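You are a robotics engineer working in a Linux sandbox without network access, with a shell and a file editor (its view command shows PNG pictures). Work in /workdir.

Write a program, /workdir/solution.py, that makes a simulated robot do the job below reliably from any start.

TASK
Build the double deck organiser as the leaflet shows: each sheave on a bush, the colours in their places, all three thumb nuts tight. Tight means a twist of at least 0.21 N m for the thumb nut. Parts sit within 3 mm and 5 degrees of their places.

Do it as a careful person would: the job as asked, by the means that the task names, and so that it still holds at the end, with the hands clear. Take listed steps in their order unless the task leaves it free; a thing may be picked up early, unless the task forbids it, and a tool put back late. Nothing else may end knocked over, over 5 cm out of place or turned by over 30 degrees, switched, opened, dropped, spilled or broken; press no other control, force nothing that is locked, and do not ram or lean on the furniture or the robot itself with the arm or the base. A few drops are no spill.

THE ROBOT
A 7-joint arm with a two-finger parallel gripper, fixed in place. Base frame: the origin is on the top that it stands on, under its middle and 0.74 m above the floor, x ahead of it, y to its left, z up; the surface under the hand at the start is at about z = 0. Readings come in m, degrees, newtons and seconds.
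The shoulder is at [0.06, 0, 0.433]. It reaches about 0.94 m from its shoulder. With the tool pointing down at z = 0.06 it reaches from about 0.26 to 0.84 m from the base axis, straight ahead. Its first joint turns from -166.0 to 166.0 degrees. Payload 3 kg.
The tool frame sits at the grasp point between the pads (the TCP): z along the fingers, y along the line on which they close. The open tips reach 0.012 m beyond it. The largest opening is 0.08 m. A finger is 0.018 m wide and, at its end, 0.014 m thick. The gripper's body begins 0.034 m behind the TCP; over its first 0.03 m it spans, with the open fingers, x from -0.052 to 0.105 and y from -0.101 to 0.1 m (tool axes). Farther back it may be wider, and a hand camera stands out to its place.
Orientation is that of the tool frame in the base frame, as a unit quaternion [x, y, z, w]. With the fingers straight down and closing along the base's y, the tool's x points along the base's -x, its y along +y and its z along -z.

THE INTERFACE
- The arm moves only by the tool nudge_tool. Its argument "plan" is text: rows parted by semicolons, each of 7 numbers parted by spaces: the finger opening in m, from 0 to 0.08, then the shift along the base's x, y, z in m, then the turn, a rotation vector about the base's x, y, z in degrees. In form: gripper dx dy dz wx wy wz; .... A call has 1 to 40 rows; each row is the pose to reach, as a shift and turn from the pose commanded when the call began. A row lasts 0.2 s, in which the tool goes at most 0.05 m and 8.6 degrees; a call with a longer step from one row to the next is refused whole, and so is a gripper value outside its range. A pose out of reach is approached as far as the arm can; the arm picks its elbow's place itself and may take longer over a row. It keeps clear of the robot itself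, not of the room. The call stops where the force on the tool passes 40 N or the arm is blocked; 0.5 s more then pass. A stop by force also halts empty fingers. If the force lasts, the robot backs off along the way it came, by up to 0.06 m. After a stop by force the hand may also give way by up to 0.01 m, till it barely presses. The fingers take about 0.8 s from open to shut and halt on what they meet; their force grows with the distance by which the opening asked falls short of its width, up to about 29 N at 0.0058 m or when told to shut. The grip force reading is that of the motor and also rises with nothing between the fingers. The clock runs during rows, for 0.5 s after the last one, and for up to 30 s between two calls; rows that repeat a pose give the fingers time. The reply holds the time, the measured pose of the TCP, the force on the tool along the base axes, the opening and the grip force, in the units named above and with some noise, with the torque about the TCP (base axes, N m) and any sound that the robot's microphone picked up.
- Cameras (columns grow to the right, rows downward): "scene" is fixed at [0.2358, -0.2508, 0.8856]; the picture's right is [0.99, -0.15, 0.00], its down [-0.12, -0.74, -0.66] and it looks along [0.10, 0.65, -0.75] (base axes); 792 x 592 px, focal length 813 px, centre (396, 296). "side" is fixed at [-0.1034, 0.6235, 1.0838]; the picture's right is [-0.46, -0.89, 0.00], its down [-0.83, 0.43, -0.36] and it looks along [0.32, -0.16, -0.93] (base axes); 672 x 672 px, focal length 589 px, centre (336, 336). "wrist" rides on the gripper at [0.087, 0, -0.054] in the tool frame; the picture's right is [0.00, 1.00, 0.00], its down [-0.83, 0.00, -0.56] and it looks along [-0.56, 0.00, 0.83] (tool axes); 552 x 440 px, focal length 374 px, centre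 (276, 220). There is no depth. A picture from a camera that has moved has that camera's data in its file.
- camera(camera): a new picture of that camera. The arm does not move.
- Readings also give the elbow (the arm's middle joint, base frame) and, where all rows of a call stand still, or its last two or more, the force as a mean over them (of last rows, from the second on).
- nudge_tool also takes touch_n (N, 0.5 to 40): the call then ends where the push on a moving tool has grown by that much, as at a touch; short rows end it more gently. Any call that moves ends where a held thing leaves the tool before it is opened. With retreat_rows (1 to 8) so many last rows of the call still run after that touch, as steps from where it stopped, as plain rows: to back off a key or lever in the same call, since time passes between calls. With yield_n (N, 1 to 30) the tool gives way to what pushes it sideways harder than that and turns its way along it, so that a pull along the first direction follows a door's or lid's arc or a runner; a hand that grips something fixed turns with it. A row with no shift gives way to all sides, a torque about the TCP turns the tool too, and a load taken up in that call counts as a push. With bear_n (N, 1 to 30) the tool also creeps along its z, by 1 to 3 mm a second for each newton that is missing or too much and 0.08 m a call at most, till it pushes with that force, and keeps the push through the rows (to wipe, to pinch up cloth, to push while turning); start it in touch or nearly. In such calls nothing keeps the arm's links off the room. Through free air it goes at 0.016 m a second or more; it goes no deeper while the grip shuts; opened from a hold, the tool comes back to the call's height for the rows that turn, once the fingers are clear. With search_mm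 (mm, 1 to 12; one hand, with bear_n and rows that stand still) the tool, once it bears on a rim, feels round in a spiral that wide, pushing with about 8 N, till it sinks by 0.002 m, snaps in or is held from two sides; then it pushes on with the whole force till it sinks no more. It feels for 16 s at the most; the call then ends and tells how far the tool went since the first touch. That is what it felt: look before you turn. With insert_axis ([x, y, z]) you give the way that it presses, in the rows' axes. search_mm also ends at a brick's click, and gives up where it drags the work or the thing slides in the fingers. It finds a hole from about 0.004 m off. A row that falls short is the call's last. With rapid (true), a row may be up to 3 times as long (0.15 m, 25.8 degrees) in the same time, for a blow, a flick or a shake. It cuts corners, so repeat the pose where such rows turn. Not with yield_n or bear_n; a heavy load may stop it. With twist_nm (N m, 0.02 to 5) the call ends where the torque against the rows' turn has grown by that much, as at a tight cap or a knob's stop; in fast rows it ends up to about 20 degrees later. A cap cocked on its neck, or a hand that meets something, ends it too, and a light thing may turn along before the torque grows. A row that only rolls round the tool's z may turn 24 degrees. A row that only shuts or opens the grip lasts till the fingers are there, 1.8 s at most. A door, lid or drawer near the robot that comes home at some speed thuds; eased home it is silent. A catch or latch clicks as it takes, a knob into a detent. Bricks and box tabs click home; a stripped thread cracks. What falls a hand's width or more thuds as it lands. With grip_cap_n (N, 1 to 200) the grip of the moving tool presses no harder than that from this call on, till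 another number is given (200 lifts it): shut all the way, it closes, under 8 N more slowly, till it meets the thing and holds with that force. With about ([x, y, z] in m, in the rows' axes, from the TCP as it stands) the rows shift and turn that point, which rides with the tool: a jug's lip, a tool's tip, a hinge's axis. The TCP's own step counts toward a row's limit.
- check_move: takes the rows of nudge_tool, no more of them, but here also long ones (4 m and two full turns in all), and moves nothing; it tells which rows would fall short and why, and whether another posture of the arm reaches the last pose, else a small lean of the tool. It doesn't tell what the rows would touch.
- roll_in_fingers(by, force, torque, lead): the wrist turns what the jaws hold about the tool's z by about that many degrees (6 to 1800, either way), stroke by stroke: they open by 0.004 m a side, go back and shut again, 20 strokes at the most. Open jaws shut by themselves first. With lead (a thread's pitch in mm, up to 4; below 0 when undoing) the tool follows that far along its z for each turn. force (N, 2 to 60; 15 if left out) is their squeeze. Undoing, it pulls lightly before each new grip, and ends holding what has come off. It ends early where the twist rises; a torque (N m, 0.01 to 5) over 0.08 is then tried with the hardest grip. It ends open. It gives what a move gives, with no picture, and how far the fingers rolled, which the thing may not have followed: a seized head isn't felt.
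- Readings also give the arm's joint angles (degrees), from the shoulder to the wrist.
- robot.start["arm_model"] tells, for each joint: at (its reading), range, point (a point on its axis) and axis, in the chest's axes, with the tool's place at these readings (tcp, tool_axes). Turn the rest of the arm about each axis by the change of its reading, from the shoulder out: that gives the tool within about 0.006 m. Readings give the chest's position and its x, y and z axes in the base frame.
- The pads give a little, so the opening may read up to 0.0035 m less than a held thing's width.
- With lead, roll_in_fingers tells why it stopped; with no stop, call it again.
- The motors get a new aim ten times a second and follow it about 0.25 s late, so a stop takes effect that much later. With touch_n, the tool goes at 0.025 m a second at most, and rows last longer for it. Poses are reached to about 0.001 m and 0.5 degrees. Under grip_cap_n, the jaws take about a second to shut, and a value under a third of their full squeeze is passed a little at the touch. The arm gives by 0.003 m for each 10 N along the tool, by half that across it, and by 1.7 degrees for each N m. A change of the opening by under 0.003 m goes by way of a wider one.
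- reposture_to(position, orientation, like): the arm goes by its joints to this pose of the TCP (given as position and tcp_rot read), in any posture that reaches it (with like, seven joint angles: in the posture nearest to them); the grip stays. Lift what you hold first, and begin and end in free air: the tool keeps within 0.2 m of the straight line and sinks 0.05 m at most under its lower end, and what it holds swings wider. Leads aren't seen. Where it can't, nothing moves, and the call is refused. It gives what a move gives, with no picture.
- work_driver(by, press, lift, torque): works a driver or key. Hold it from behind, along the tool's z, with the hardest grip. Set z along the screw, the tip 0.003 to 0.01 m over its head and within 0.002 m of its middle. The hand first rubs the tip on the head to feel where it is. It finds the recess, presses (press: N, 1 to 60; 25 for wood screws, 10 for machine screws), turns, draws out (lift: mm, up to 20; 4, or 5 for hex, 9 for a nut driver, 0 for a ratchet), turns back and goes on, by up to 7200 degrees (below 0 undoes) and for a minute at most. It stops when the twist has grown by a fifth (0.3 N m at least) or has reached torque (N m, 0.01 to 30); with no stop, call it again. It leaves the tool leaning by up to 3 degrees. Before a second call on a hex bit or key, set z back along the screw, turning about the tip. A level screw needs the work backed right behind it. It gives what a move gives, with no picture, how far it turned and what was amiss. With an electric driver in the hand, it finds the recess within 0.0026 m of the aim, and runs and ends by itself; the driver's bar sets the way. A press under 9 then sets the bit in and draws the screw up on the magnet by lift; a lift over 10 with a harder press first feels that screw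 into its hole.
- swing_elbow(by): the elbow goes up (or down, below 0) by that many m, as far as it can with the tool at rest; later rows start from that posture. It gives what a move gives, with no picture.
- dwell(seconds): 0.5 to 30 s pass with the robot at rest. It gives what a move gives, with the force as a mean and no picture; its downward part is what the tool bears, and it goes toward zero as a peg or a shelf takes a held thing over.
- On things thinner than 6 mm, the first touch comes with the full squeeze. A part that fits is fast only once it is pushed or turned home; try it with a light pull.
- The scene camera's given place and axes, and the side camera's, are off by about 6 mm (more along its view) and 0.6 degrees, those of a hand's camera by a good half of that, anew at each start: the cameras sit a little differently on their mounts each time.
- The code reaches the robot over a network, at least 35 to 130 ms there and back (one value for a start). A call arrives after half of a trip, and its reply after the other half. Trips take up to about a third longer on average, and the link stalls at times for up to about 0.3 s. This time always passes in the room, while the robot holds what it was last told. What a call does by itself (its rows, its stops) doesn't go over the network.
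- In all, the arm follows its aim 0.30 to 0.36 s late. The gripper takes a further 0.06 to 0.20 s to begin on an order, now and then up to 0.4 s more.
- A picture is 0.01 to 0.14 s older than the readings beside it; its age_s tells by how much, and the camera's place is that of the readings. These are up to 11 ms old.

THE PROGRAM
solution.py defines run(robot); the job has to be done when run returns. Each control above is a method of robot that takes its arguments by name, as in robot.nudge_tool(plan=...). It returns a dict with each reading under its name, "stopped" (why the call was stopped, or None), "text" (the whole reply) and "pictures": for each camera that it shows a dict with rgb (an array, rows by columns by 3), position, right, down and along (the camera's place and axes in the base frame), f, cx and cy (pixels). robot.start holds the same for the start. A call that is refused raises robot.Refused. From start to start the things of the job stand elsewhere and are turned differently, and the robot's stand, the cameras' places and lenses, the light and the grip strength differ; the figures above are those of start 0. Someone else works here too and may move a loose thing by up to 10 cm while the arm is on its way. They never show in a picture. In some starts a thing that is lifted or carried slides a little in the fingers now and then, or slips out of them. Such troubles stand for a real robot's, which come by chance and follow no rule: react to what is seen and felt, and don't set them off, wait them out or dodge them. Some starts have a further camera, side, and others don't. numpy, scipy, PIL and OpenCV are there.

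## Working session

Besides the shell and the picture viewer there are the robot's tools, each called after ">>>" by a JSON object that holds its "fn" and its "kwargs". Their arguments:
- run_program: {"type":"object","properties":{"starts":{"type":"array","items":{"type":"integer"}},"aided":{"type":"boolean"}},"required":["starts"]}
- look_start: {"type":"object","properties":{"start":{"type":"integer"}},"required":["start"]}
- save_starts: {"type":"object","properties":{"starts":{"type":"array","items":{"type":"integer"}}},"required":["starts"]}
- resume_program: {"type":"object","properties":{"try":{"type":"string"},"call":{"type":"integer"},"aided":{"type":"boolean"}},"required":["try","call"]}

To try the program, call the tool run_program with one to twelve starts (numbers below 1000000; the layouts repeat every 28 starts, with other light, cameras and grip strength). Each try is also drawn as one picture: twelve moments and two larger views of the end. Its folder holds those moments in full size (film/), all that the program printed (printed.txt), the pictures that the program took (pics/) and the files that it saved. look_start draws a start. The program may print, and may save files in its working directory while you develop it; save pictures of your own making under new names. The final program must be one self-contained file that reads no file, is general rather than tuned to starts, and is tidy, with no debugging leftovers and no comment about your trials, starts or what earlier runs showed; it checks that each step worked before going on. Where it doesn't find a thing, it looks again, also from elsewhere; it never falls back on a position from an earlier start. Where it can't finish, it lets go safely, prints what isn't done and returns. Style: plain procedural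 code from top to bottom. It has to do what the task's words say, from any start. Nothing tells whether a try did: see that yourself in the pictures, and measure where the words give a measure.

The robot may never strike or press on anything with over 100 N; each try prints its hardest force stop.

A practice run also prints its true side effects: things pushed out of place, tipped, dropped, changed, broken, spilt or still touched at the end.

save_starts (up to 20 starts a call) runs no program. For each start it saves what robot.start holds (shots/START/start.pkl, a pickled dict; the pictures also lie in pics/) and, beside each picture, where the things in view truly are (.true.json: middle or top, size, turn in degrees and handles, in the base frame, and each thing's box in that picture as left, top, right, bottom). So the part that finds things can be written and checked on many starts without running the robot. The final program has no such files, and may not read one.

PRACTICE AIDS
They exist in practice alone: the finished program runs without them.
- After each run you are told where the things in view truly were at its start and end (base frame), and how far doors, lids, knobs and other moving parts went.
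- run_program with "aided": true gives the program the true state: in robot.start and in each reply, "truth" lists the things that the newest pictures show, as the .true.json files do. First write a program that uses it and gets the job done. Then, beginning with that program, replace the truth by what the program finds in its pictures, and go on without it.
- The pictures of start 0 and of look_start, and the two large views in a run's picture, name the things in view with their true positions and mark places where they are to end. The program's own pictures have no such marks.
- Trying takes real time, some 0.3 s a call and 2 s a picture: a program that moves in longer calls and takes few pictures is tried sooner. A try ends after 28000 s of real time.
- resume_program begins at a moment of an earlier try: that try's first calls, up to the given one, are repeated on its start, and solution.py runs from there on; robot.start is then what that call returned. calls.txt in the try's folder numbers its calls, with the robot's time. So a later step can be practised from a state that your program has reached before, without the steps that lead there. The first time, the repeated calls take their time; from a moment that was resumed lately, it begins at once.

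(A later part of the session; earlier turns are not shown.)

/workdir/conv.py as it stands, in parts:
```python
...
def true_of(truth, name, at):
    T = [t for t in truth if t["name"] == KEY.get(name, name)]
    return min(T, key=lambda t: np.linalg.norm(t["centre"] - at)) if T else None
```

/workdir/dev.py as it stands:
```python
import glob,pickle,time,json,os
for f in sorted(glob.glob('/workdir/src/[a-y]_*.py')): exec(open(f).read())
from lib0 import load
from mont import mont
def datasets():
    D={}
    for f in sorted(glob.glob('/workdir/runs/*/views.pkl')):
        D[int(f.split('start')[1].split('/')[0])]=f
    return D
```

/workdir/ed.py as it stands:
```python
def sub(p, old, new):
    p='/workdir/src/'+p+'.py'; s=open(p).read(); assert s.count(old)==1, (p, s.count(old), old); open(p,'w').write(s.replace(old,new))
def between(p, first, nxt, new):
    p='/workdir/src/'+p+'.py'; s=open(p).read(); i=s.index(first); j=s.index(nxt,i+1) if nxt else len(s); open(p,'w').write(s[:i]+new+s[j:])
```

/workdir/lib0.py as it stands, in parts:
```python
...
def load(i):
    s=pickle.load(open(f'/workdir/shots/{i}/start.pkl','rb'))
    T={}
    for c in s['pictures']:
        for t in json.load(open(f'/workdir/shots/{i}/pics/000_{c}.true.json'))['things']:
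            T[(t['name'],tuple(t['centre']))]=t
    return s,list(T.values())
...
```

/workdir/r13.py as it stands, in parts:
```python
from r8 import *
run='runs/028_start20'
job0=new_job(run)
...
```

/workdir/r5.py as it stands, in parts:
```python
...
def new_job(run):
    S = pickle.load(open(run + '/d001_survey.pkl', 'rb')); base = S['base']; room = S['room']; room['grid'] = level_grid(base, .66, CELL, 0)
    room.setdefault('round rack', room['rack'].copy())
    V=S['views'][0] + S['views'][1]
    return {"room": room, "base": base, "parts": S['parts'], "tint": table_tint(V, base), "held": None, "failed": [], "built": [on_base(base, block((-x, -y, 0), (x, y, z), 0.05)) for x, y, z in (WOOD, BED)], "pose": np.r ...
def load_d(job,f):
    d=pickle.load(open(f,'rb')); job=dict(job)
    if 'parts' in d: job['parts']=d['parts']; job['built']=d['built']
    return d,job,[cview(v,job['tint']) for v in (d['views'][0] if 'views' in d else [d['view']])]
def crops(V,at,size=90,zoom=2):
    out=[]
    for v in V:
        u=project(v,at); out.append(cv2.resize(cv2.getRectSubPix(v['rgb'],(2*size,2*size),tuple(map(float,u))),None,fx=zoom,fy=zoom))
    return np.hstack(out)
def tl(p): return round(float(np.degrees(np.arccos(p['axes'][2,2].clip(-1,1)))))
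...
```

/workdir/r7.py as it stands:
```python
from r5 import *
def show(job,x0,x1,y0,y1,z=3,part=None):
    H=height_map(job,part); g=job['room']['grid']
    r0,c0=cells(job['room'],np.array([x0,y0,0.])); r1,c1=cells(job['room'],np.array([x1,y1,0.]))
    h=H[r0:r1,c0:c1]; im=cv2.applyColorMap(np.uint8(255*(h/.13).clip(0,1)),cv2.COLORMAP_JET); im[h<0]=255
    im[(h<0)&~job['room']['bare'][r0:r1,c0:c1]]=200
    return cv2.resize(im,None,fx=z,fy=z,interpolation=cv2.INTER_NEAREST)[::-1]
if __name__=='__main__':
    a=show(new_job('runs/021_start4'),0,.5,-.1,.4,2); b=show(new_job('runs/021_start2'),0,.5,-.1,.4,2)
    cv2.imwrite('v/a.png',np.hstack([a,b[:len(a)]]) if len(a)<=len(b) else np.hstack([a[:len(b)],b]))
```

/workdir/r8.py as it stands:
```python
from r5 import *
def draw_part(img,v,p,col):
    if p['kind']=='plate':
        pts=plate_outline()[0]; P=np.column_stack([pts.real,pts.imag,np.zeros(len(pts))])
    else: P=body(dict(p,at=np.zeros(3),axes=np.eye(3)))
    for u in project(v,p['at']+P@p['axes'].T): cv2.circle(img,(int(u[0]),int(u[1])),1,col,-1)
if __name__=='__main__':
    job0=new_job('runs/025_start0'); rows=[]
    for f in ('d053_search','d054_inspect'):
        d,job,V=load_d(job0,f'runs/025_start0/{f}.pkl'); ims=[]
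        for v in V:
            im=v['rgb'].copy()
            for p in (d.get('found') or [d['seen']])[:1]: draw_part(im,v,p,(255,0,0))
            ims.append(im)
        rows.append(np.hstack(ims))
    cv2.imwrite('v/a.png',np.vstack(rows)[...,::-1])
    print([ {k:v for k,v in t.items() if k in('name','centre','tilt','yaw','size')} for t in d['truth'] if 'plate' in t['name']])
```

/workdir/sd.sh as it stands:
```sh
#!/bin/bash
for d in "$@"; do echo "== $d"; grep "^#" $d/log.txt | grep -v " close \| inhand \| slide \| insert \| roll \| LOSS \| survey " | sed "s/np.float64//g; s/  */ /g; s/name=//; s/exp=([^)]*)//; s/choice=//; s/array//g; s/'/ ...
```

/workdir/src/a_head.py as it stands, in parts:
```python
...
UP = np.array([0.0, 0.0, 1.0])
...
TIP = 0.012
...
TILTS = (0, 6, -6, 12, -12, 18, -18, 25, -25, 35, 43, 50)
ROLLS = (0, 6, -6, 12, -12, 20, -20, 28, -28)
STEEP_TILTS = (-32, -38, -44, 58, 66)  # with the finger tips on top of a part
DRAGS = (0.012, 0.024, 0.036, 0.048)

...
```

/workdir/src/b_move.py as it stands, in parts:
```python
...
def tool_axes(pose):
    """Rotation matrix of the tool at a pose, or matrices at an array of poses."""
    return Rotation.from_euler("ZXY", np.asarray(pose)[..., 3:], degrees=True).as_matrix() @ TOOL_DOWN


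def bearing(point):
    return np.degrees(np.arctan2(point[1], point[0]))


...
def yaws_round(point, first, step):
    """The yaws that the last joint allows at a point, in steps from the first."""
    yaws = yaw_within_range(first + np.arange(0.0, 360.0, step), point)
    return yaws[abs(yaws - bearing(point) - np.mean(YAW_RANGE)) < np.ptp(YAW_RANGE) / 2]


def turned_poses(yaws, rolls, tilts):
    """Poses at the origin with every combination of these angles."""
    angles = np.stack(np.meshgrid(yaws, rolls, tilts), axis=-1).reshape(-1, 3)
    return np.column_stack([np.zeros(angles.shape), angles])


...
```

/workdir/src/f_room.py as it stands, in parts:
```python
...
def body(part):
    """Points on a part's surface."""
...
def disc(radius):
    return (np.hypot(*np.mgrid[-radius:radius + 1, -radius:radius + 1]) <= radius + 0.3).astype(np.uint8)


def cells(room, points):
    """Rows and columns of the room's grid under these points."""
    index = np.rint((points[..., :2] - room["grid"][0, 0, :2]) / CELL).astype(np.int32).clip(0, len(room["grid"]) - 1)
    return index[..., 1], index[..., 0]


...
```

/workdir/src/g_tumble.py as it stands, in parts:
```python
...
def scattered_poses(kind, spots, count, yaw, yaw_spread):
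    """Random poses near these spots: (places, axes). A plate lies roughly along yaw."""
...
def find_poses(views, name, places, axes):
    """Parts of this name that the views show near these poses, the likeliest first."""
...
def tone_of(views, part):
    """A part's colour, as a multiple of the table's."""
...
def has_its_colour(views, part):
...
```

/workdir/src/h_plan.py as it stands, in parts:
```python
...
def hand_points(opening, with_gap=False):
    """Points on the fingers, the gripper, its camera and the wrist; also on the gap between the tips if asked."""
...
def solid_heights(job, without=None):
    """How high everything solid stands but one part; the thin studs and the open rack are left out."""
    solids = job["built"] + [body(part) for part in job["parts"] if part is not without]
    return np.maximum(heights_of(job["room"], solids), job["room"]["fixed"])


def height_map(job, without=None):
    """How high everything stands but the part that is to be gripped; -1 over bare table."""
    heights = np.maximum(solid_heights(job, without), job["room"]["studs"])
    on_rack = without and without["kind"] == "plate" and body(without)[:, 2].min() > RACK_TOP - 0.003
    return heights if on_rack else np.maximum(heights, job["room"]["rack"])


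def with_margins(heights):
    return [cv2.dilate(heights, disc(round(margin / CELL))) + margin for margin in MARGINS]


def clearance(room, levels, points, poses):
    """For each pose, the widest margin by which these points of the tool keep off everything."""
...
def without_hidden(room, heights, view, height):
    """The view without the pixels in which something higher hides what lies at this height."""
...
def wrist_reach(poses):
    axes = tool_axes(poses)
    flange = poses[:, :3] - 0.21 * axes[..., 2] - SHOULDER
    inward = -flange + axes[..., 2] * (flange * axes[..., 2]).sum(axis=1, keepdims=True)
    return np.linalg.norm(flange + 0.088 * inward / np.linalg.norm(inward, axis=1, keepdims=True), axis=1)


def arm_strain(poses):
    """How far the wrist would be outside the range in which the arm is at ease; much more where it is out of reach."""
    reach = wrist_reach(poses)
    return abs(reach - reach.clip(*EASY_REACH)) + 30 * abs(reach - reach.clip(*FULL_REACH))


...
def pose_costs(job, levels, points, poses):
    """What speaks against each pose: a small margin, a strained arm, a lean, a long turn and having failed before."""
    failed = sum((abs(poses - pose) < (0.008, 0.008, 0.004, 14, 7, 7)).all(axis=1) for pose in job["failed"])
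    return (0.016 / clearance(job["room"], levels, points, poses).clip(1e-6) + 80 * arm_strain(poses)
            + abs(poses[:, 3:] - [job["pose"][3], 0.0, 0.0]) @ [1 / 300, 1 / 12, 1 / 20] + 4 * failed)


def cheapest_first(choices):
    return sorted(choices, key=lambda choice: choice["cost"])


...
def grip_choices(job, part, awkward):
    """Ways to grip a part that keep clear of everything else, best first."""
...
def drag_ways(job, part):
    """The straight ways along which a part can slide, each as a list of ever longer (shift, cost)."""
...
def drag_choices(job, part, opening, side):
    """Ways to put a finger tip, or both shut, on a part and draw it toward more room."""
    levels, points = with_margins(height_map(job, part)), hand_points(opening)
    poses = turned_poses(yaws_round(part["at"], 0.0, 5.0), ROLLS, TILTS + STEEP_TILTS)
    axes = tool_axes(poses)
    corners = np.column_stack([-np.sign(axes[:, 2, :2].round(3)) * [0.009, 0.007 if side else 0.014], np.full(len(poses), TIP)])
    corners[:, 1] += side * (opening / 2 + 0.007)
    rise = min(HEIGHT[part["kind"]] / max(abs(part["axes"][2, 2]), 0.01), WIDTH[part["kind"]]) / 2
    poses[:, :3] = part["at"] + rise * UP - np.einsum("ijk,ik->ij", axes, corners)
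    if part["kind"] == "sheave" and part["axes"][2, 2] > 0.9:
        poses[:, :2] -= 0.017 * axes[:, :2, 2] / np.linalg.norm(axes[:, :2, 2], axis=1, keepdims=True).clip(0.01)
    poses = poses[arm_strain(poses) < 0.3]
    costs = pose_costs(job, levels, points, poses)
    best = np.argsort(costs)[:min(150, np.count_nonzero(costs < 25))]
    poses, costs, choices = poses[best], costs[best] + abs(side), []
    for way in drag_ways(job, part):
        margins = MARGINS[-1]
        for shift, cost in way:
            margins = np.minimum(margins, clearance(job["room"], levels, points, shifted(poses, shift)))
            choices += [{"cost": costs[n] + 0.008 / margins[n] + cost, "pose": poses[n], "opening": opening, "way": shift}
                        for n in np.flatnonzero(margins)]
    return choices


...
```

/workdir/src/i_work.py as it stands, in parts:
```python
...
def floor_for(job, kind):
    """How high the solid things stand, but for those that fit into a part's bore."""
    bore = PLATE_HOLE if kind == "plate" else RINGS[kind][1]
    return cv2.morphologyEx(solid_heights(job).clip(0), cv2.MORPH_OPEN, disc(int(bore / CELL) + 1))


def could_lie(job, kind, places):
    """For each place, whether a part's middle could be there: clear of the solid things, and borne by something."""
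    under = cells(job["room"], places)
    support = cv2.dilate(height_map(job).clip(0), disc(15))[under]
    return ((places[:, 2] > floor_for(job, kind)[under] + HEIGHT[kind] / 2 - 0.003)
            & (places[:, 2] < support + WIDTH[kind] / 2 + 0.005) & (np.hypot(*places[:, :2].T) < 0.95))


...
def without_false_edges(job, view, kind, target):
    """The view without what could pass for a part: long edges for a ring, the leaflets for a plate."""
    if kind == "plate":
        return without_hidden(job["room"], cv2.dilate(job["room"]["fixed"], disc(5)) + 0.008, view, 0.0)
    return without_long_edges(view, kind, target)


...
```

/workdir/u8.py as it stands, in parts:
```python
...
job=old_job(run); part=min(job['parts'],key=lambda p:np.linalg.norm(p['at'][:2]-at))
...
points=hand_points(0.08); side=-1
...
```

View /workdir/v/a.png

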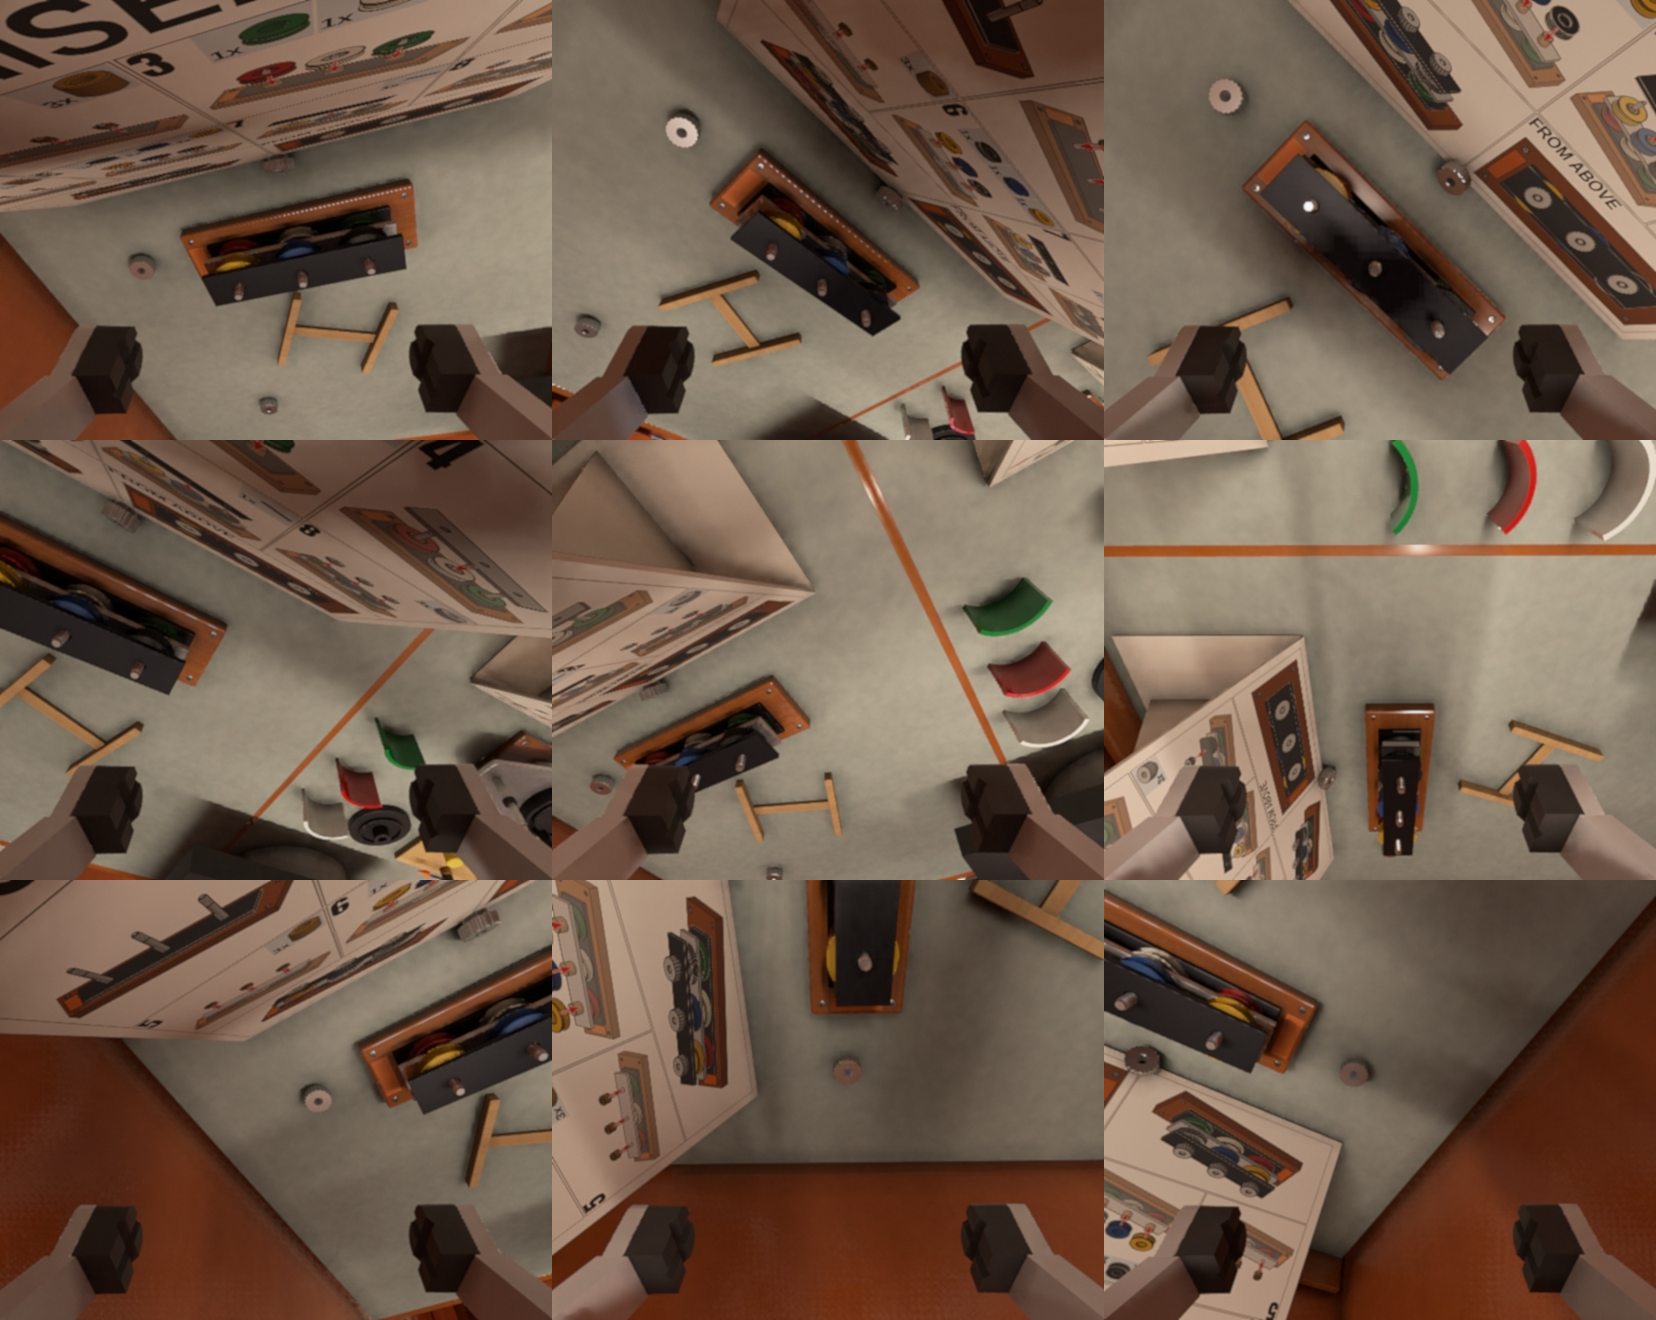

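```bash
cd /workdir && cat > r18.py <<'E'
from r8 import *
run,f='runs/028_start20','d120_inspect'
job0=new_job(run); d,job,V=load_d(job0,f'{run}/{f}.pkl'); part=d['part']
spots = part["at"] + np.mgrid[-3:4, -3:4, -3:4].reshape(3, -1).T * 0.004
W = [without_hidden(job["room"], solid_heights(job), without_false_edges(job, view, part["kind"], part["at"]), part["at"][2]) for view in V]
poses = scattered_poses(part["kind"], spots, 12000, bearing(part["axes"][:, 0]), 3.0)
F=find_poses(W, part["name"], *poses)
floor = cv2.erode(floor_for(job, 'nut'), disc(2))
for p in F[:10]:
    print(np.round(p['at'],4),tl(p),round(p['score'],2),could_lie(job,'nut',p['at'][None]),floor_for(job,'nut')[cells(job['room'],p['at'])],np.mean(body(p)[:, 2] < floor[cells(job["room"], body(p))] - 0.003).round(2),has_its_colour(W,p),tone_of(W,p))
ims=[]
for v in V:
    im=v['rgb'].copy(); draw_part(im,v,F[0],(255,0,0)); ims.append(dict(v,rgb=im))
E_=[dict(v,rgb=np.uint8(255*np.linalg.norm(v['edges'],axis=2)*v['free'])[...,None].repeat(3,2)) for v in W]
cv2.imwrite('v/a.png',np.vstack([crops(X,part['at'],70,3) for X in (V,ims,E_)])[...,::-1])
print([ (x,job['room']['fixed'][cells(job['room'],np.array([x,0.423,0]))].round(3)) for x in np.arange(0.46,0.485,0.002).round(3)])
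E
python3 r18.py | sed 's/np.float..//g'
```

```text
[0.469 0.424 0.012] 65 0.4 [ True] 8.0674e-05 0.0 True [0.786 0.59  0.55 ]
[0.469 0.424 0.012] 65 0.4 [ True] 8.0674e-05 0.0 True [0.788 0.581 0.546]
[0.469 0.424 0.011] 63 0.4 [ True] 8.0674e-05 0.0 True [0.768 0.575 0.531]
[0.469 0.423 0.012] 62 0.39 [ True] 8.0674e-05 0.0 True [0.784 0.572 0.54 ]
[0.467 0.423 0.013] 56 0.39 [ True] 0.0 0.0 True [0.802 0.596 0.57 ]
[0.467 0.423 0.013] 56 0.39 [ True] 0.0 0.0 True [0.805 0.588 0.556]
[0.467 0.423 0.013] 54 0.38 [ True] 0.0 0.0 True [0.808 0.608 0.561]
[0.469 0.423 0.011] 52 0.36 [ True] 8.0674e-05 0.0 True [0.768 0.555 0.525]
[0.466 0.424 0.009] 37 0.34 [ True] 0.0 0.0 True [0.788 0.547 0.491]
[0.465 0.423 0.009] 36 0.34 [ True] 0.0 0.0 True [0.786 0.548 0.485]
[((0.46), (-1.0)), ((0.462), (-1.0)), ((0.464), (-1.0)), ((0.466), (-1.0)), ((0.468), (0.0)), ((0.47), (0.004)), ((0.472), (0.007)), ((0.474), (0.011)), ((0.476), (0.014)), ((0.478), (0.017)), ((0.48), (0.021)), ((0.482), (0.024)), ((0.484), (0.028))]
```

View /workdir/v/a.png

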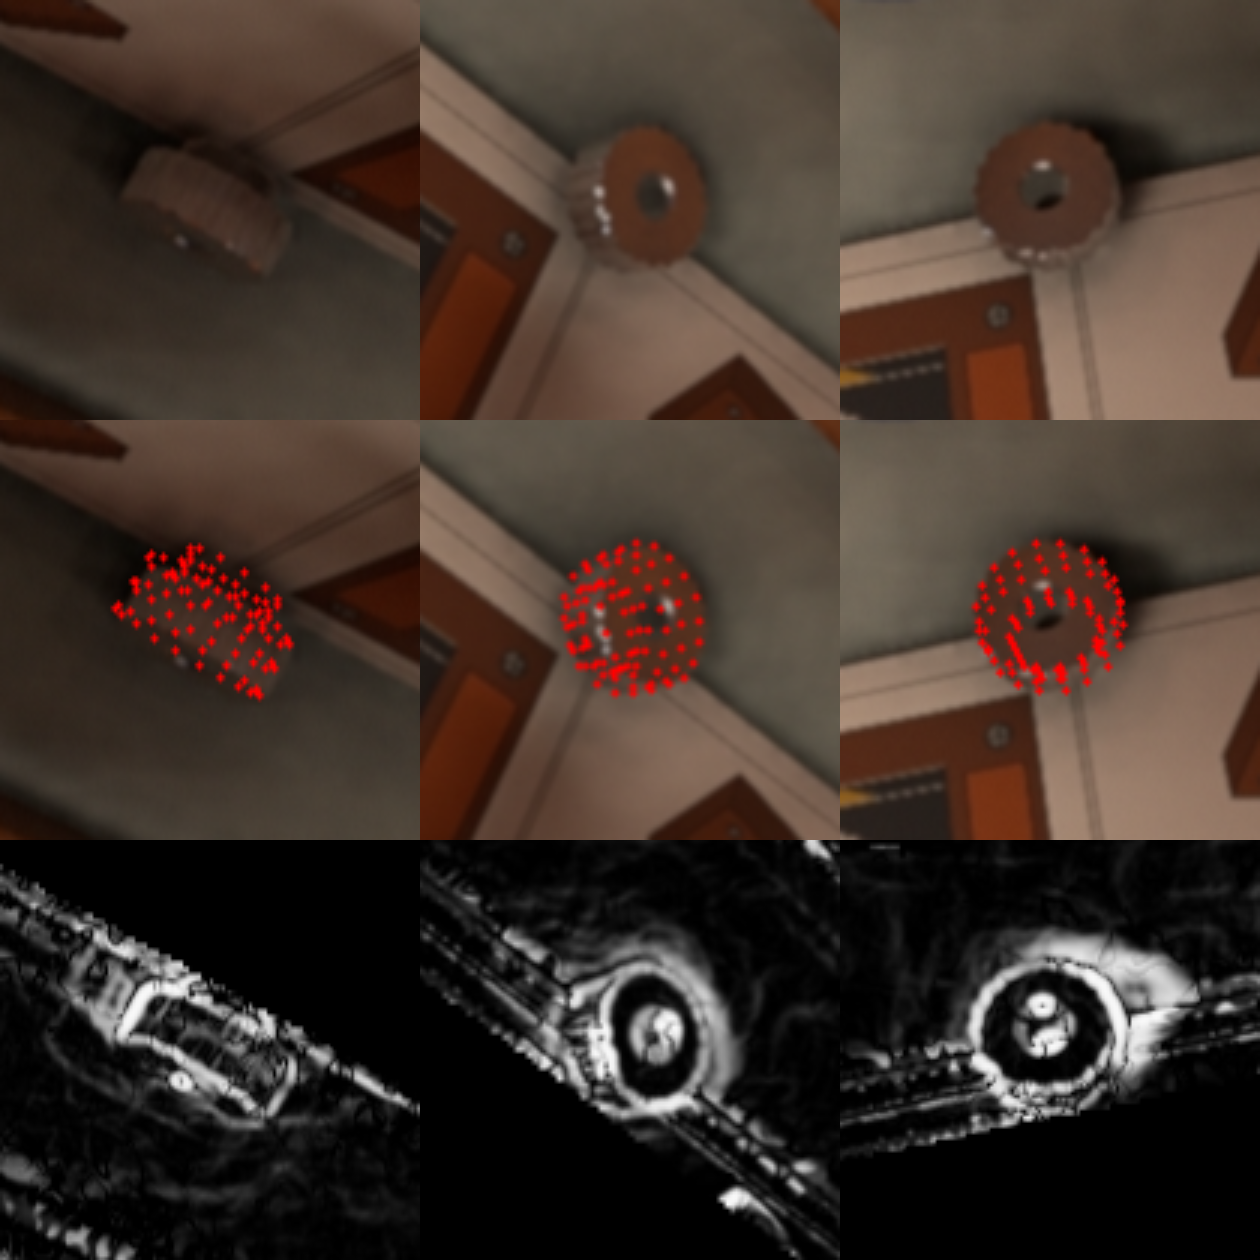

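```bash
cd /workdir && for d in runs/025_start* runs/027_start* runs/028_start*; do echo -n "$(basename $d): "; grep "^#" $d/log.txt | awk '/ DROP /{d=1;next} / LOSS /{if(!d){printf "%s ", $3 $4}; d=0; next}' | sed 's/name=//g; s/pose=\[[^ ]*//g'; echo; done
```

```text
025_start0: bush whitesheave middleplate 
025_start1: bush yellowsheave 
025_start14: 
025_start15: 
025_start19: 
025_start5: 
027_start10: bush 
027_start12: 
027_start15: 
027_start16: 
027_start17: 
027_start18: 
027_start21: bush 
027_start22: 
027_start24: 
027_start25: 
027_start7: 
027_start8: bush coverplate 
028_start0: bush bush 
028_start10: coverplate 
028_start17: 
028_start20: 
028_start22: 
028_start24: bush 
028_start26: 
028_start6: bush greensheave coverplate nut nut 
```

```bash
cd /workdir && cat > r20.py <<'E'
from r8 import *
import sys
# collect cases
cases=[]
for run in sorted(glob.glob('runs/02[578]_start*')):
    for f in sorted(glob.glob(run+'/d*_inspect.pkl')):
        d=pickle.load(open(f,'rb')); 
        if len(d['views'][0])<2 or d['part']['kind']=='plate': continue
        p=d['seen'] or d['part']
        t=true_of(d['truth'],p['name'],p['at']); err=np.linalg.norm(t['centre']-p['at']) if t else 9
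        cases.append((run,f,p['name'],err,bool(d['seen']),p['score'] if d['seen'] else 0,tuple(np.round(p['at'],3))))
pickle.dump(cases,open('v/insp.pkl','wb'))
import collections
print(collections.Counter((c[2].split()[-1],c[3]<0.012,c[4]) for c in cases))
for c in cases:
    if c[3]<0.015 and not c[4]: print(c[1:4],c[6])
E
python3 r20.py | sed 's/np.float..//g'
```

```text
Counter({('bush', np.True_, True): 65, ('nut', np.False_, True): 57, ('sheave', np.True_, True): 53, ('nut', np.False_, False): 33, ('sheave', np.False_, True): 28, ('sheave', np.False_, False): 26, ('nut', np.True_, True): 19, ('bush', np.False_, False): 10})
('runs/027_start22/d054_inspect.pkl', 'green sheave', (0.01207822333751401)) ((0.385), (0.357), (0.026))
('runs/027_start22/d055_inspect.pkl', 'green sheave', (0.013132581922769695)) ((0.376), (0.362), (0.042))
('runs/028_start20/d121_inspect.pkl', 'nut', (0.012977632723839219)) ((0.383), (0.601), (0.02))
```

```bash
cd /workdir && W=150 ./sd.sh runs/028_start26 | tail -4; cat > r13.py <<'E'
from r8 import *
from r7 import show
run='runs/028_start26'
job0=new_job(run)
fs=sorted(glob.glob(run+'/d*_inspect.pkl'))[-2:]
rows=[]
for f in fs:
    d,job,V=load_d(job0,f); print(f,[np.round(v['eye'],3) for v in V])
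    rows.append(np.hstack([v['rgb'] for v in V]))
cv2.imwrite('v/a.png',np.vstack(rows)[...,::-1])
H=job['room']['fixed']
for y in np.arange(-0.46,-0.6,-0.02):
    print(round(y,2),[int(1e3*max(H[cells(job['room'],np.array([x,y,0]))],0)) for x in np.arange(0.62,0.77,0.006)])
print(np.arange(0.62,0.77,0.006))
E
python3 r13.py | sed 's/np.float..//g'
```

```text
#108 inspect bush n=3  seen=(0.6935,-0.5351,0.0075 t0 s0.81 err[ 0 1 -1] T0)
#109 drag bush None
#110 inspect bush n=3  seen=(0.6939,-0.5352,0.0075 t0 s0.80 err[ 0 1 -1] T0)
#111 drag bush None
runs/028_start26/d108_inspect.pkl [array([ 0.577, -0.418,  0.242]), array([ 0.48 , -0.479,  0.321]), array([ 0.583, -0.345,  0.321])]
runs/028_start26/d110_inspect.pkl [array([ 0.574, -0.418,  0.24 ]), array([ 0.48 , -0.479,  0.321]), array([ 0.583, -0.344,  0.321])]
-0.46 [0, 0, 0, 0, 0, 0, 0, 0, 0, 0, 0, 0, 0, 0, 0, 0, 0, 0, 0, 0, 0, 0, 9000, 9000, 9000, 9000]
-0.48 [21, 21, 21, 0, 0, 0, 0, 0, 0, 0, 0, 0, 0, 0, 0, 0, 0, 0, 0, 0, 0, 0, 9000, 9000, 9000, 9000]
-0.5 [56, 56, 56, 0, 0, 0, 0, 0, 0, 0, 0, 0, 0, 0, 0, 0, 0, 0, 0, 0, 0, 0, 9000, 9000, 9000, 9000]
-0.52 [90, 90, 90, 0, 0, 0, 0, 0, 0, 0, 0, 0, 0, 0, 0, 0, 0, 0, 0, 0, 0, 0, 9000, 9000, 9000, 9000]
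-0.54 [124, 124, 124, 0, 0, 0, 0, 0, 0, 0, 0, 0, 0, 0, 0, 0, 0, 0, 0, 0, 0, 0, 9000, 9000, 9000, 9000]
-0.56 [158, 158, 159, 0, 0, 0, 0, 0, 0, 0, 0, 0, 0, 0, 0, 0, 0, 0, 0, 0, 0, 0, 9000, 9000, 9000, 9000]
-0.58 [193, 193, 193, 0, 0, 0, 0, 0, 0, 0, 0, 0, 0, 0, 0, 0, 0, 0, 0, 0, 0, 0, 9000, 9000, 9000, 9000]
[0.62  0.626 0.632 0.638 0.644 0.65  0.656 0.662 0.668 0.674 0.68  0.686 0.692 0.698 0.704 0.71  0.716 0.722 0.728 0.734 0.74  0.746 0.752 0.758 0.764 0.77 ]
```

View /workdir/v/a.png

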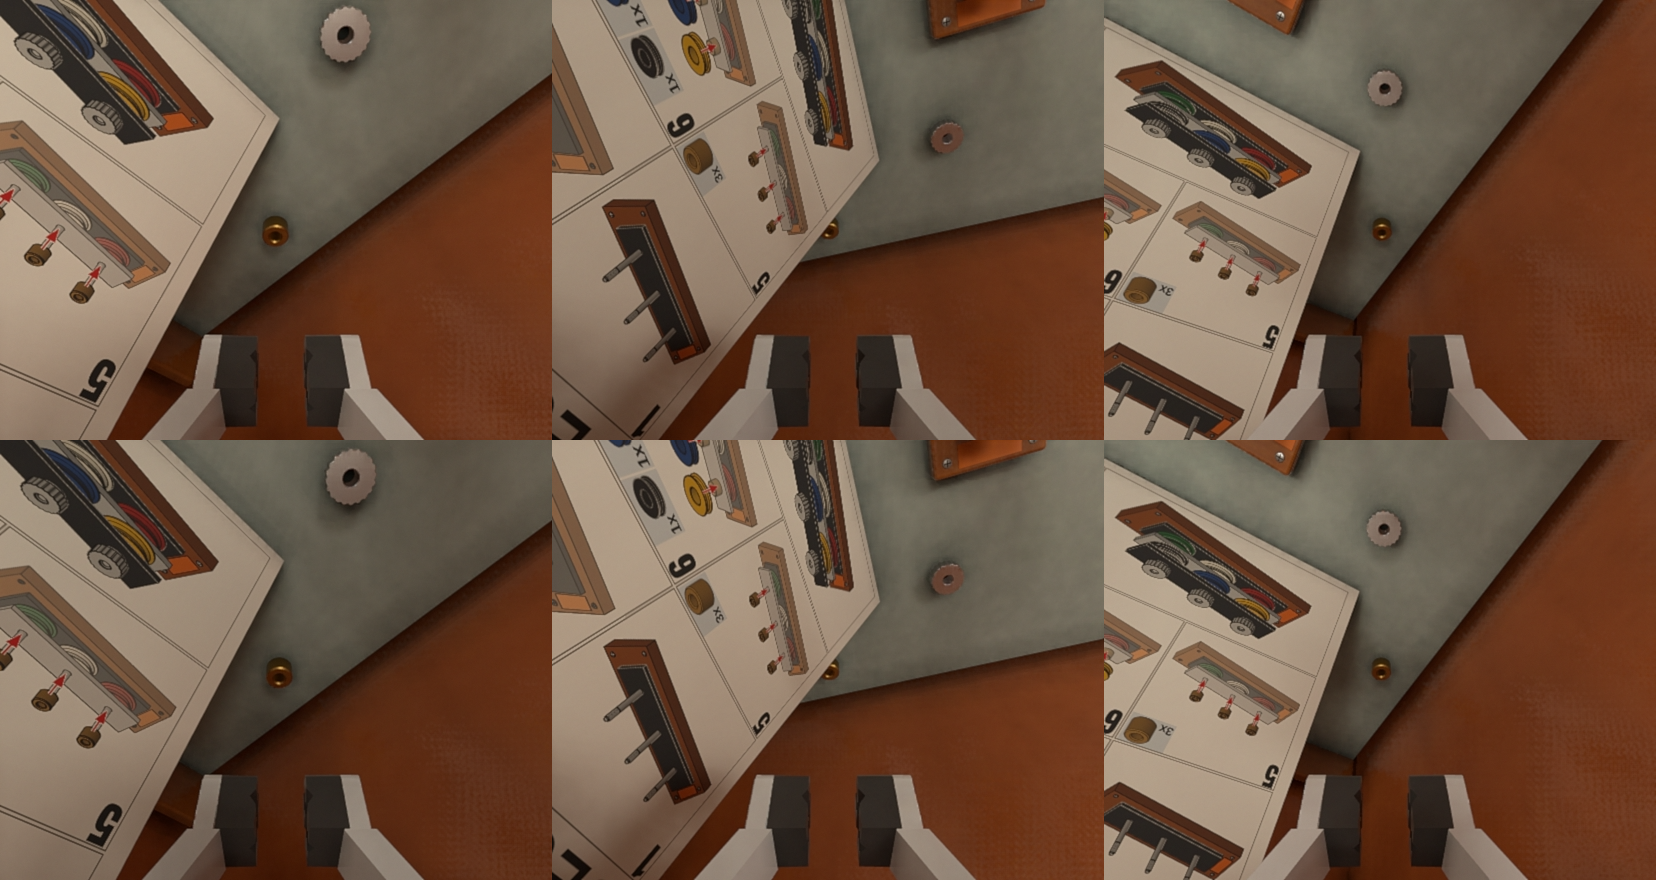

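```bash
cd /workdir && cat > r21.py <<'E'
from conv import *
from scipy.optimize import differential_evolution
B=np.array([0.694,-0.536,0.015])
n=np.array([0,np.sin(np.radians(60)),0.5])  # leaflet normal (facing +y)
foot=np.array([0,-0.468,0])
def dist(W):
    a=(W-foot)@n; b=W[:,0]-0.635
    dl=np.where((a>0)&(b>0),np.hypot(a,b),np.maximum(a,b))
    return dl,0.750-W[:,0],W[:,2]+0.002
def pose_of(x,side,r):
    yaw,roll,tilt,op,cx,cy=x
    pose=np.array([0,0,0,yaw,roll,tilt]); A=tool_axes(pose)
    corner=np.r_[-np.sign(A[2,:2])*[0.009,0.007],TIP]; corner[1]+=side*(op/2+0.007)
    c=np.array([cx,cy]); c=c/max(1,np.linalg.norm(c))*r
    pose[:3]=B+np.r_[c,0]-A@corner
    return pose,A
cache={}
def pts(op):
    k=round(op,3)
    if k not in cache: cache[k]=hand_points(k)
    return cache[k]
def f(x,side,r,verbose=False):
    pose,A=pose_of(x,side,r); P=pts(x[3]); W=pose[:3]+P@A.T
    D=dist(W); reach=wrist_reach(pose[None])[0]
    if verbose: print(side,r,np.round(pose,3),round(x[3],3),np.round(x[4:],1),[ (round(1e3*d.min(),1),np.round(P[d.argmin()],3)) for d in D],round(reach,3))
    return -min(min(d.min() for d in D),(0.716-reach)+0.004)
for r in (0.0,0.008):
  for side in (1,-1):
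    for yr in ((-180,-90),(-90,0),(0,90),(90,180)):
        R=differential_evolution(f,[yr,(-70,70),(-80,80),(0,0.08),(-1,1),(-1,1)],args=(side,r),seed=0,maxiter=50,popsize=12,tol=1e-3,polish=False)
        if R.fun<0.012: print(round(-1e3*R.fun,1),end=' '); f(R.x,side,r,True)
E
python3 r21.py | sed 's/np.float..//g; s/array//g'
```

```text
-8.0 1 0.0 [   0.669   -0.52     0.019 -128.546   21.498  -24.859] 0.052 [ 0.4 -0.3] [((-8.0), ([-0.009, -0.049, -0.012])), ((-7.9), ([ 0.113,  0.016, -0.072])), ((-8.0), ([ 0.009, -0.042,  0.012]))] 0.698
4.9 1 0.0 [  0.688  -0.558   0.066 -25.098 -51.539 -19.879] 0.08 [ 0.  -0.5] [((4.9), ([ 0.097, -0.016, -0.049])), ((5.4), ([-0.052,  0.019, -0.29 ])), ((4.9), ([ 0.022,  0.101, -0.035]))] 0.709
4.9 1 0.0 [  0.685  -0.557   0.066   0.086 -55.285   0.976] 0.08 [-0.5  0.6] [((5.0), ([ 0.097, -0.016, -0.049])), ((5.2), ([-0.055,  0.   , -0.29 ])), ((4.9), ([-0.022,  0.101, -0.035]))] 0.707
-10.9 1 0.0 [  0.696  -0.505   0.018 179.989  22.683  28.512] 0.055 [-0.1  0.5] [((-10.9), ([-0.032,  0.075, -0.092])), ((-10.9), ([ 0.113, -0.016, -0.072])), ((-10.4), ([-0.009, -0.044,  0.012]))] 0.685
-7.1 -1 0.0 [   0.708   -0.542    0.068 -144.478   62.616    5.538] 0.079 [-0.5  0.6] [((-6.9), ([-0.052, -0.016, -0.069])), ((-7.1), ([ 0.097,  0.016, -0.049])), ((-6.9), ([-0.022, -0.104, -0.035]))] 0.702
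1.6 -1 0.0 [  0.686  -0.524   0.022  -2.597 -31.041   0.22 ] 0.014 [-0.3 -0.5] [((1.7), ([ 0.097, -0.016, -0.049])), ((1.6), ([-0.055,  0.   , -0.29 ])), ((1.6), ([-0.009,  0.023,  0.012]))] 0.715
1.0 -1 0.0 [ 0.683 -0.495  0.02   2.815 -9.604  0.112] 0.079 [-0.4 -0.4] [((1.0), ([ 0.097, -0.016, -0.049])), ((13.0), ([-0.055,  0.   , -0.15 ])), ((1.1), ([-0.009,  0.056,  0.012]))] 0.719
-8.2 -1 0.0 [  0.672  -0.543   0.05  117.919  37.26   53.846] 0.051 [0.4 0.6] [((-8.2), ([-0.022,  0.101, -0.035])), ((-8.2), ([ 0.022, -0.104, -0.035])), ((-8.2), ([-0.022, -0.104, -0.035]))] 0.688
-6.0 1 0.008 [   0.667   -0.518    0.02  -126.902   24.284  -27.865] 0.04 [-0.9  0.8] [((-5.5), ([-0.009, -0.043, -0.02 ])), ((-5.6), ([ 0.022,  0.101, -0.035])), ((-6.0), ([ 0.009, -0.036,  0.012]))] 0.692
7.6 1 0.008 [  0.687  -0.553   0.065 -18.98  -50.297 -14.753] 0.08 [-0.5  0.9] [((7.6), ([ 0.097, -0.016, -0.049])), ((7.8), ([-0.052,  0.019, -0.29 ])), ((7.7), ([ 0.022,  0.101, -0.035]))] 0.706
7.8 1 0.008 [  0.682  -0.552   0.065   0.016 -52.595   1.064] 0.08 [-0.5  0.9] [((7.8), ([ 0.097, -0.016, -0.049])), ((8.2), ([-0.055,  0.   , -0.29 ])), ((7.9), ([-0.022,  0.101, -0.035]))] 0.702
-9.4 1 0.008 [  0.702  -0.506   0.019 179.646  26.001  32.28 ] 0.042 [0.9 0.6] [((-9.4), ([-0.052,  0.016, -0.061])), ((-9.4), ([ 0.113, -0.016, -0.072])), ((-8.5), ([-0.009, -0.037,  0.012]))] 0.689
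-5.2 -1 0.008 [   0.71    -0.535    0.068 -140.738   60.355    5.127] 0.079 [0. 1.] [((-5.2), ([-0.032, -0.075, -0.06 ])), ((-5.1), ([ 0.097,  0.016, -0.049])), ((-4.2), ([-0.022, -0.104, -0.035]))] 0.7
5.4 -1 0.008 [  0.68   -0.522   0.024  -3.849 -30.343   0.014] 0.004 [-0.9  0.8] [((5.4), ([ 0.097, -0.016, -0.049])), ((5.4), ([-0.055,  0.   , -0.29 ])), ((5.4), ([-0.022,  0.101, -0.035]))] 0.711
3.9 -1 0.008 [  0.681  -0.52    0.023   0.09  -30.342   1.809] 0.009 [-0.7  0.9] [((3.9), ([ 0.097, -0.016, -0.049])), ((5.4), ([-0.055,  0.   , -0.29 ])), ((4.0), ([-0.022,  0.101, -0.035]))] 0.71
-6.9 -1 0.008 [  0.669  -0.537   0.047 118.876  35.755  50.143] 0.042 [-0.8  0.8] [((-6.8), ([-0.009,  0.047, -0.028])), ((-6.9), ([ 0.022, -0.104, -0.035])), ((-6.9), ([-0.022, -0.104, -0.035]))] 0.685
```

```bash
cd /workdir && python3 - <<'E'
from ed import *
sub('a_head','''ROLLS = (0, 6, -6, 12, -12, 20, -20, 28, -28)
STEEP_TILTS = (-32, -38, -44, 58, 66)  # with the finger tips on top of a part
''','''ROLLS = (0, 6, -6, 12, -12, 20, -20, 28, -28)
STEEP_TILTS, STEEP_ROLLS = (-32, -38, -44, 58, 66), (36, -36, 44, -44, 50, -50, 54, -54)  # with a finger tip on top of a part
''')
sub('h_plan','''    poses = turned_poses(yaws_round(part["at"], 0.0, 5.0), ROLLS, TILTS + STEEP_TILTS)
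''','''    poses = turned_poses(yaws_round(part["at"], 0.0, 5.0), ROLLS + STEEP_ROLLS, TILTS + STEEP_TILTS)
''')
sub('h_plan','''    poses = poses[arm_strain(poses) < 0.3]
    costs = pose_costs(job, levels, points, poses)
    best =''','''    poses = poses[(arm_strain(poses) < 0.3) & (poses[:, 2] + (axes[:, 2] @ points.T).min(axis=1) > 0.004)]
    costs = pose_costs(job, levels, points, poses)
    best =''')
E
cat > r22.py <<'E'
from r8 import *
run='runs/028_start26'
job0=new_job(run); d,job,V=load_d(job0,f'{run}/d110_inspect.pkl'); part=d['seen']; job['parts']=job['parts']+[part]
t0=time.time()
C=cheapest_first([c for fingers in ((0.0, 0), (0.08, 1), (0.08, -1)) for c in drag_choices(job, part, *fingers)]); print(len(C),time.time()-t0)
for c in C[:12]: print({k:np.round(v,3) for k,v in c.items()})
for dy in (0.012,0.024,0.036,0.048,0.06,0.08):
    p=dict(part,at=part['at']+[0,dy,0]); job['parts']=d['parts']+[p]
    G=grip_choices(job,p,True); print(dy,len(G),G and {k:np.round(v,3) for k,v in G[0].items()})
E
python3 r22.py | sed 's/np.float..//g; s/array//g'
```

```text
0 3.224052906036377
0.012 0 []
0.024 0 []Traceback (most recent call last):
    return bound(*args, **kwds)
numpy._core._exceptions._UFuncOutputCastingError: Cannot cast ufunc 'multiply' output from dtype('float64') to dtype('bool') with casting rule 'same_kind'

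During handling of the above exception, another exception occurred:

Traceback (most recent call last):
  File "/workdir/r22.py", line 9, in <module>
    G=grip_choices(job,p,True); print(dy,len(G),G and {k:np.round(v,3) for k,v in G[0].items()})
                                                         ~~~~~~~~^^^^^
numpy._core._exceptions._UFuncOutputCastingError: Cannot cast ufunc 'multiply' output from dtype('float64') to dtype('bool') with casting rule 'same_kind'
```

```bash
cd /workdir && cat >> r22.py <<'E'
E
cat > r23.py <<'E'
from r8 import *
run='runs/028_start26'
job0=new_job(run); d,job,V=load_d(job0,f'{run}/d110_inspect.pkl'); part=d['seen']; job['parts']=job['parts']+[part]
H=height_map(job,part)
for y in (-0.5,-0.53,-0.56): print([(round(x,3),round(float(H[cells(job['room'],np.array([x,y,0]))]),3)) for x in (0.632,0.634,0.636,0.638,0.744,0.746,0.748,0.75,0.752)])
levels=with_margins(H); P=hand_points(0.08)
for yaw,roll,tilt in ((0,-54,0),(0,-50,0),(-5,-54,-6),(-15,-54,-12),(-25,-50,-18)):
    pose=np.array([0,0,0,yaw,roll,tilt],float); A=tool_axes(pose)
    corner=np.r_[-np.sign(A[2,:2].round(3))*[0.009,0.007],TIP]; corner[1]+=0.047
    pose[:3]=part['at']+0.0075*UP-A@corner
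    W=pose[:3]+P@A.T; gap=W[:,2]-levels[0][cells(job['room'],W)]
    print(np.round(pose,3),wrist_reach(pose[None]),arm_strain(pose[None]),clearance(job['room'],levels,P,pose[None]),W[:,2].min(),gap.min(),P[gap.argmin()],W[gap.argmin()])
print(yaws_round(part['at'],0,5.0))
for w in drag_ways(job,part): print([(np.round(s,3).tolist(),round(c,1)) for s,c in w][-1:],end='')
E
python3 r23.py | sed 's/np.float..//g; s/array//g'
```

```text
[(0.632, 0.056), (0.634, 0.056), (0.636, -1.0), (0.638, -1.0), (0.744, -1.0), (0.746, -1.0), (0.748, 9.0), (0.75, 9.0), (0.752, 9.0)]
[(0.632, 0.108), (0.634, 0.108), (0.636, -1.0), (0.638, -1.0), (0.744, -1.0), (0.746, -1.0), (0.748, 9.0), (0.75, 9.0), (0.752, 9.0)]
[(0.632, 0.159), (0.634, 0.159), (0.636, -1.0), (0.638, -1.0), (0.744, -1.0), (0.746, -1.0), (0.748, 9.0), (0.75, 9.0), (0.752, 9.0)]
[  0.694  -0.557   0.066   0.    -54.      0.   ] [0.712] [0.032] [0.] 0.0046021081221237214 -8.848091726473877 [-0.055  0.    -0.15 ] [ 0.749 -0.436  0.154]
[  0.694  -0.561   0.064   0.    -50.      0.   ] [0.715] [0.035] [0.] 0.009206928828675374 -8.84150186234386 [-0.055  0.    -0.15 ] [ 0.749 -0.446  0.16 ]
[  0.7    -0.557   0.066  -5.    -54.     -6.   ] [0.713] [0.033] [0.] 0.0036520467548148694 -8.919189129335663 [-0.052  0.016 -0.045] [ 0.751 -0.511  0.083]
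[  0.695  -0.557   0.067 -15.    -54.    -12.   ] [0.713] [0.033] [0.] 0.0024097192420332314 -8.916030934437336 [-0.052  0.016 -0.045] [ 0.749 -0.516  0.086]
[  0.688  -0.559   0.065 -25.    -50.    -18.   ] [0.712] [0.032] [0.] 0.005146076541189697 -8.848954947652844 [-0.052  0.019 -0.15 ] [ 0.747 -0.439  0.153]
[  -0.    5.   10.   15.   20.   25.   30.   35.   40.   45.   50.   55.   60.   65.   70.   75.   80.   85.   90.   95.  100.  105.  110.  115.  120.  125.  130.  135.  140.  145.  150. -135. -130.
 -125. -120. -115. -110. -105. -100.  -95.  -90.  -85.  -80.  -75.  -70.  -65.  -60.  -55.  -50.  -45.  -40.  -35.  -30.  -25.  -20.  -15.  -10.   -5.]
[([0.036, 0.0, 0.0], (6.0))][([0.044, 0.018, 0.0], (5.8))][([0.034, 0.034, 0.0], (2.5))][([0.018, 0.044, 0.0], (-2.3))][([-0.0, 0.048, 0.0], (-8.5))][([-0.018, 0.044, 0.0], (-6.4))][([-0.034, 0.034, 0.0], (-3.8))][([-0.044, 0.018, 0.0], (-2.6))][([-0.048, -0.0, 0.0], (-1.7))][([-0.044, -0.018, 0.0], (0.2))][([-0.034, -0.034, 0.0], (2.3))][([-0.018, -0.044, 0.0], (4.0))][([0.0, -0.048, 0.0], (2.5))][([0.018, -0.044, 0.0], (4.2))][([0.034, -0.034, 0.0], (7.0))][([0.044, -0.018, 0.0], (8.4))][([-0.035, 0.033, 0.0], (-3.5))][([0.035, -0.033, 0.0], (7.6))]
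```

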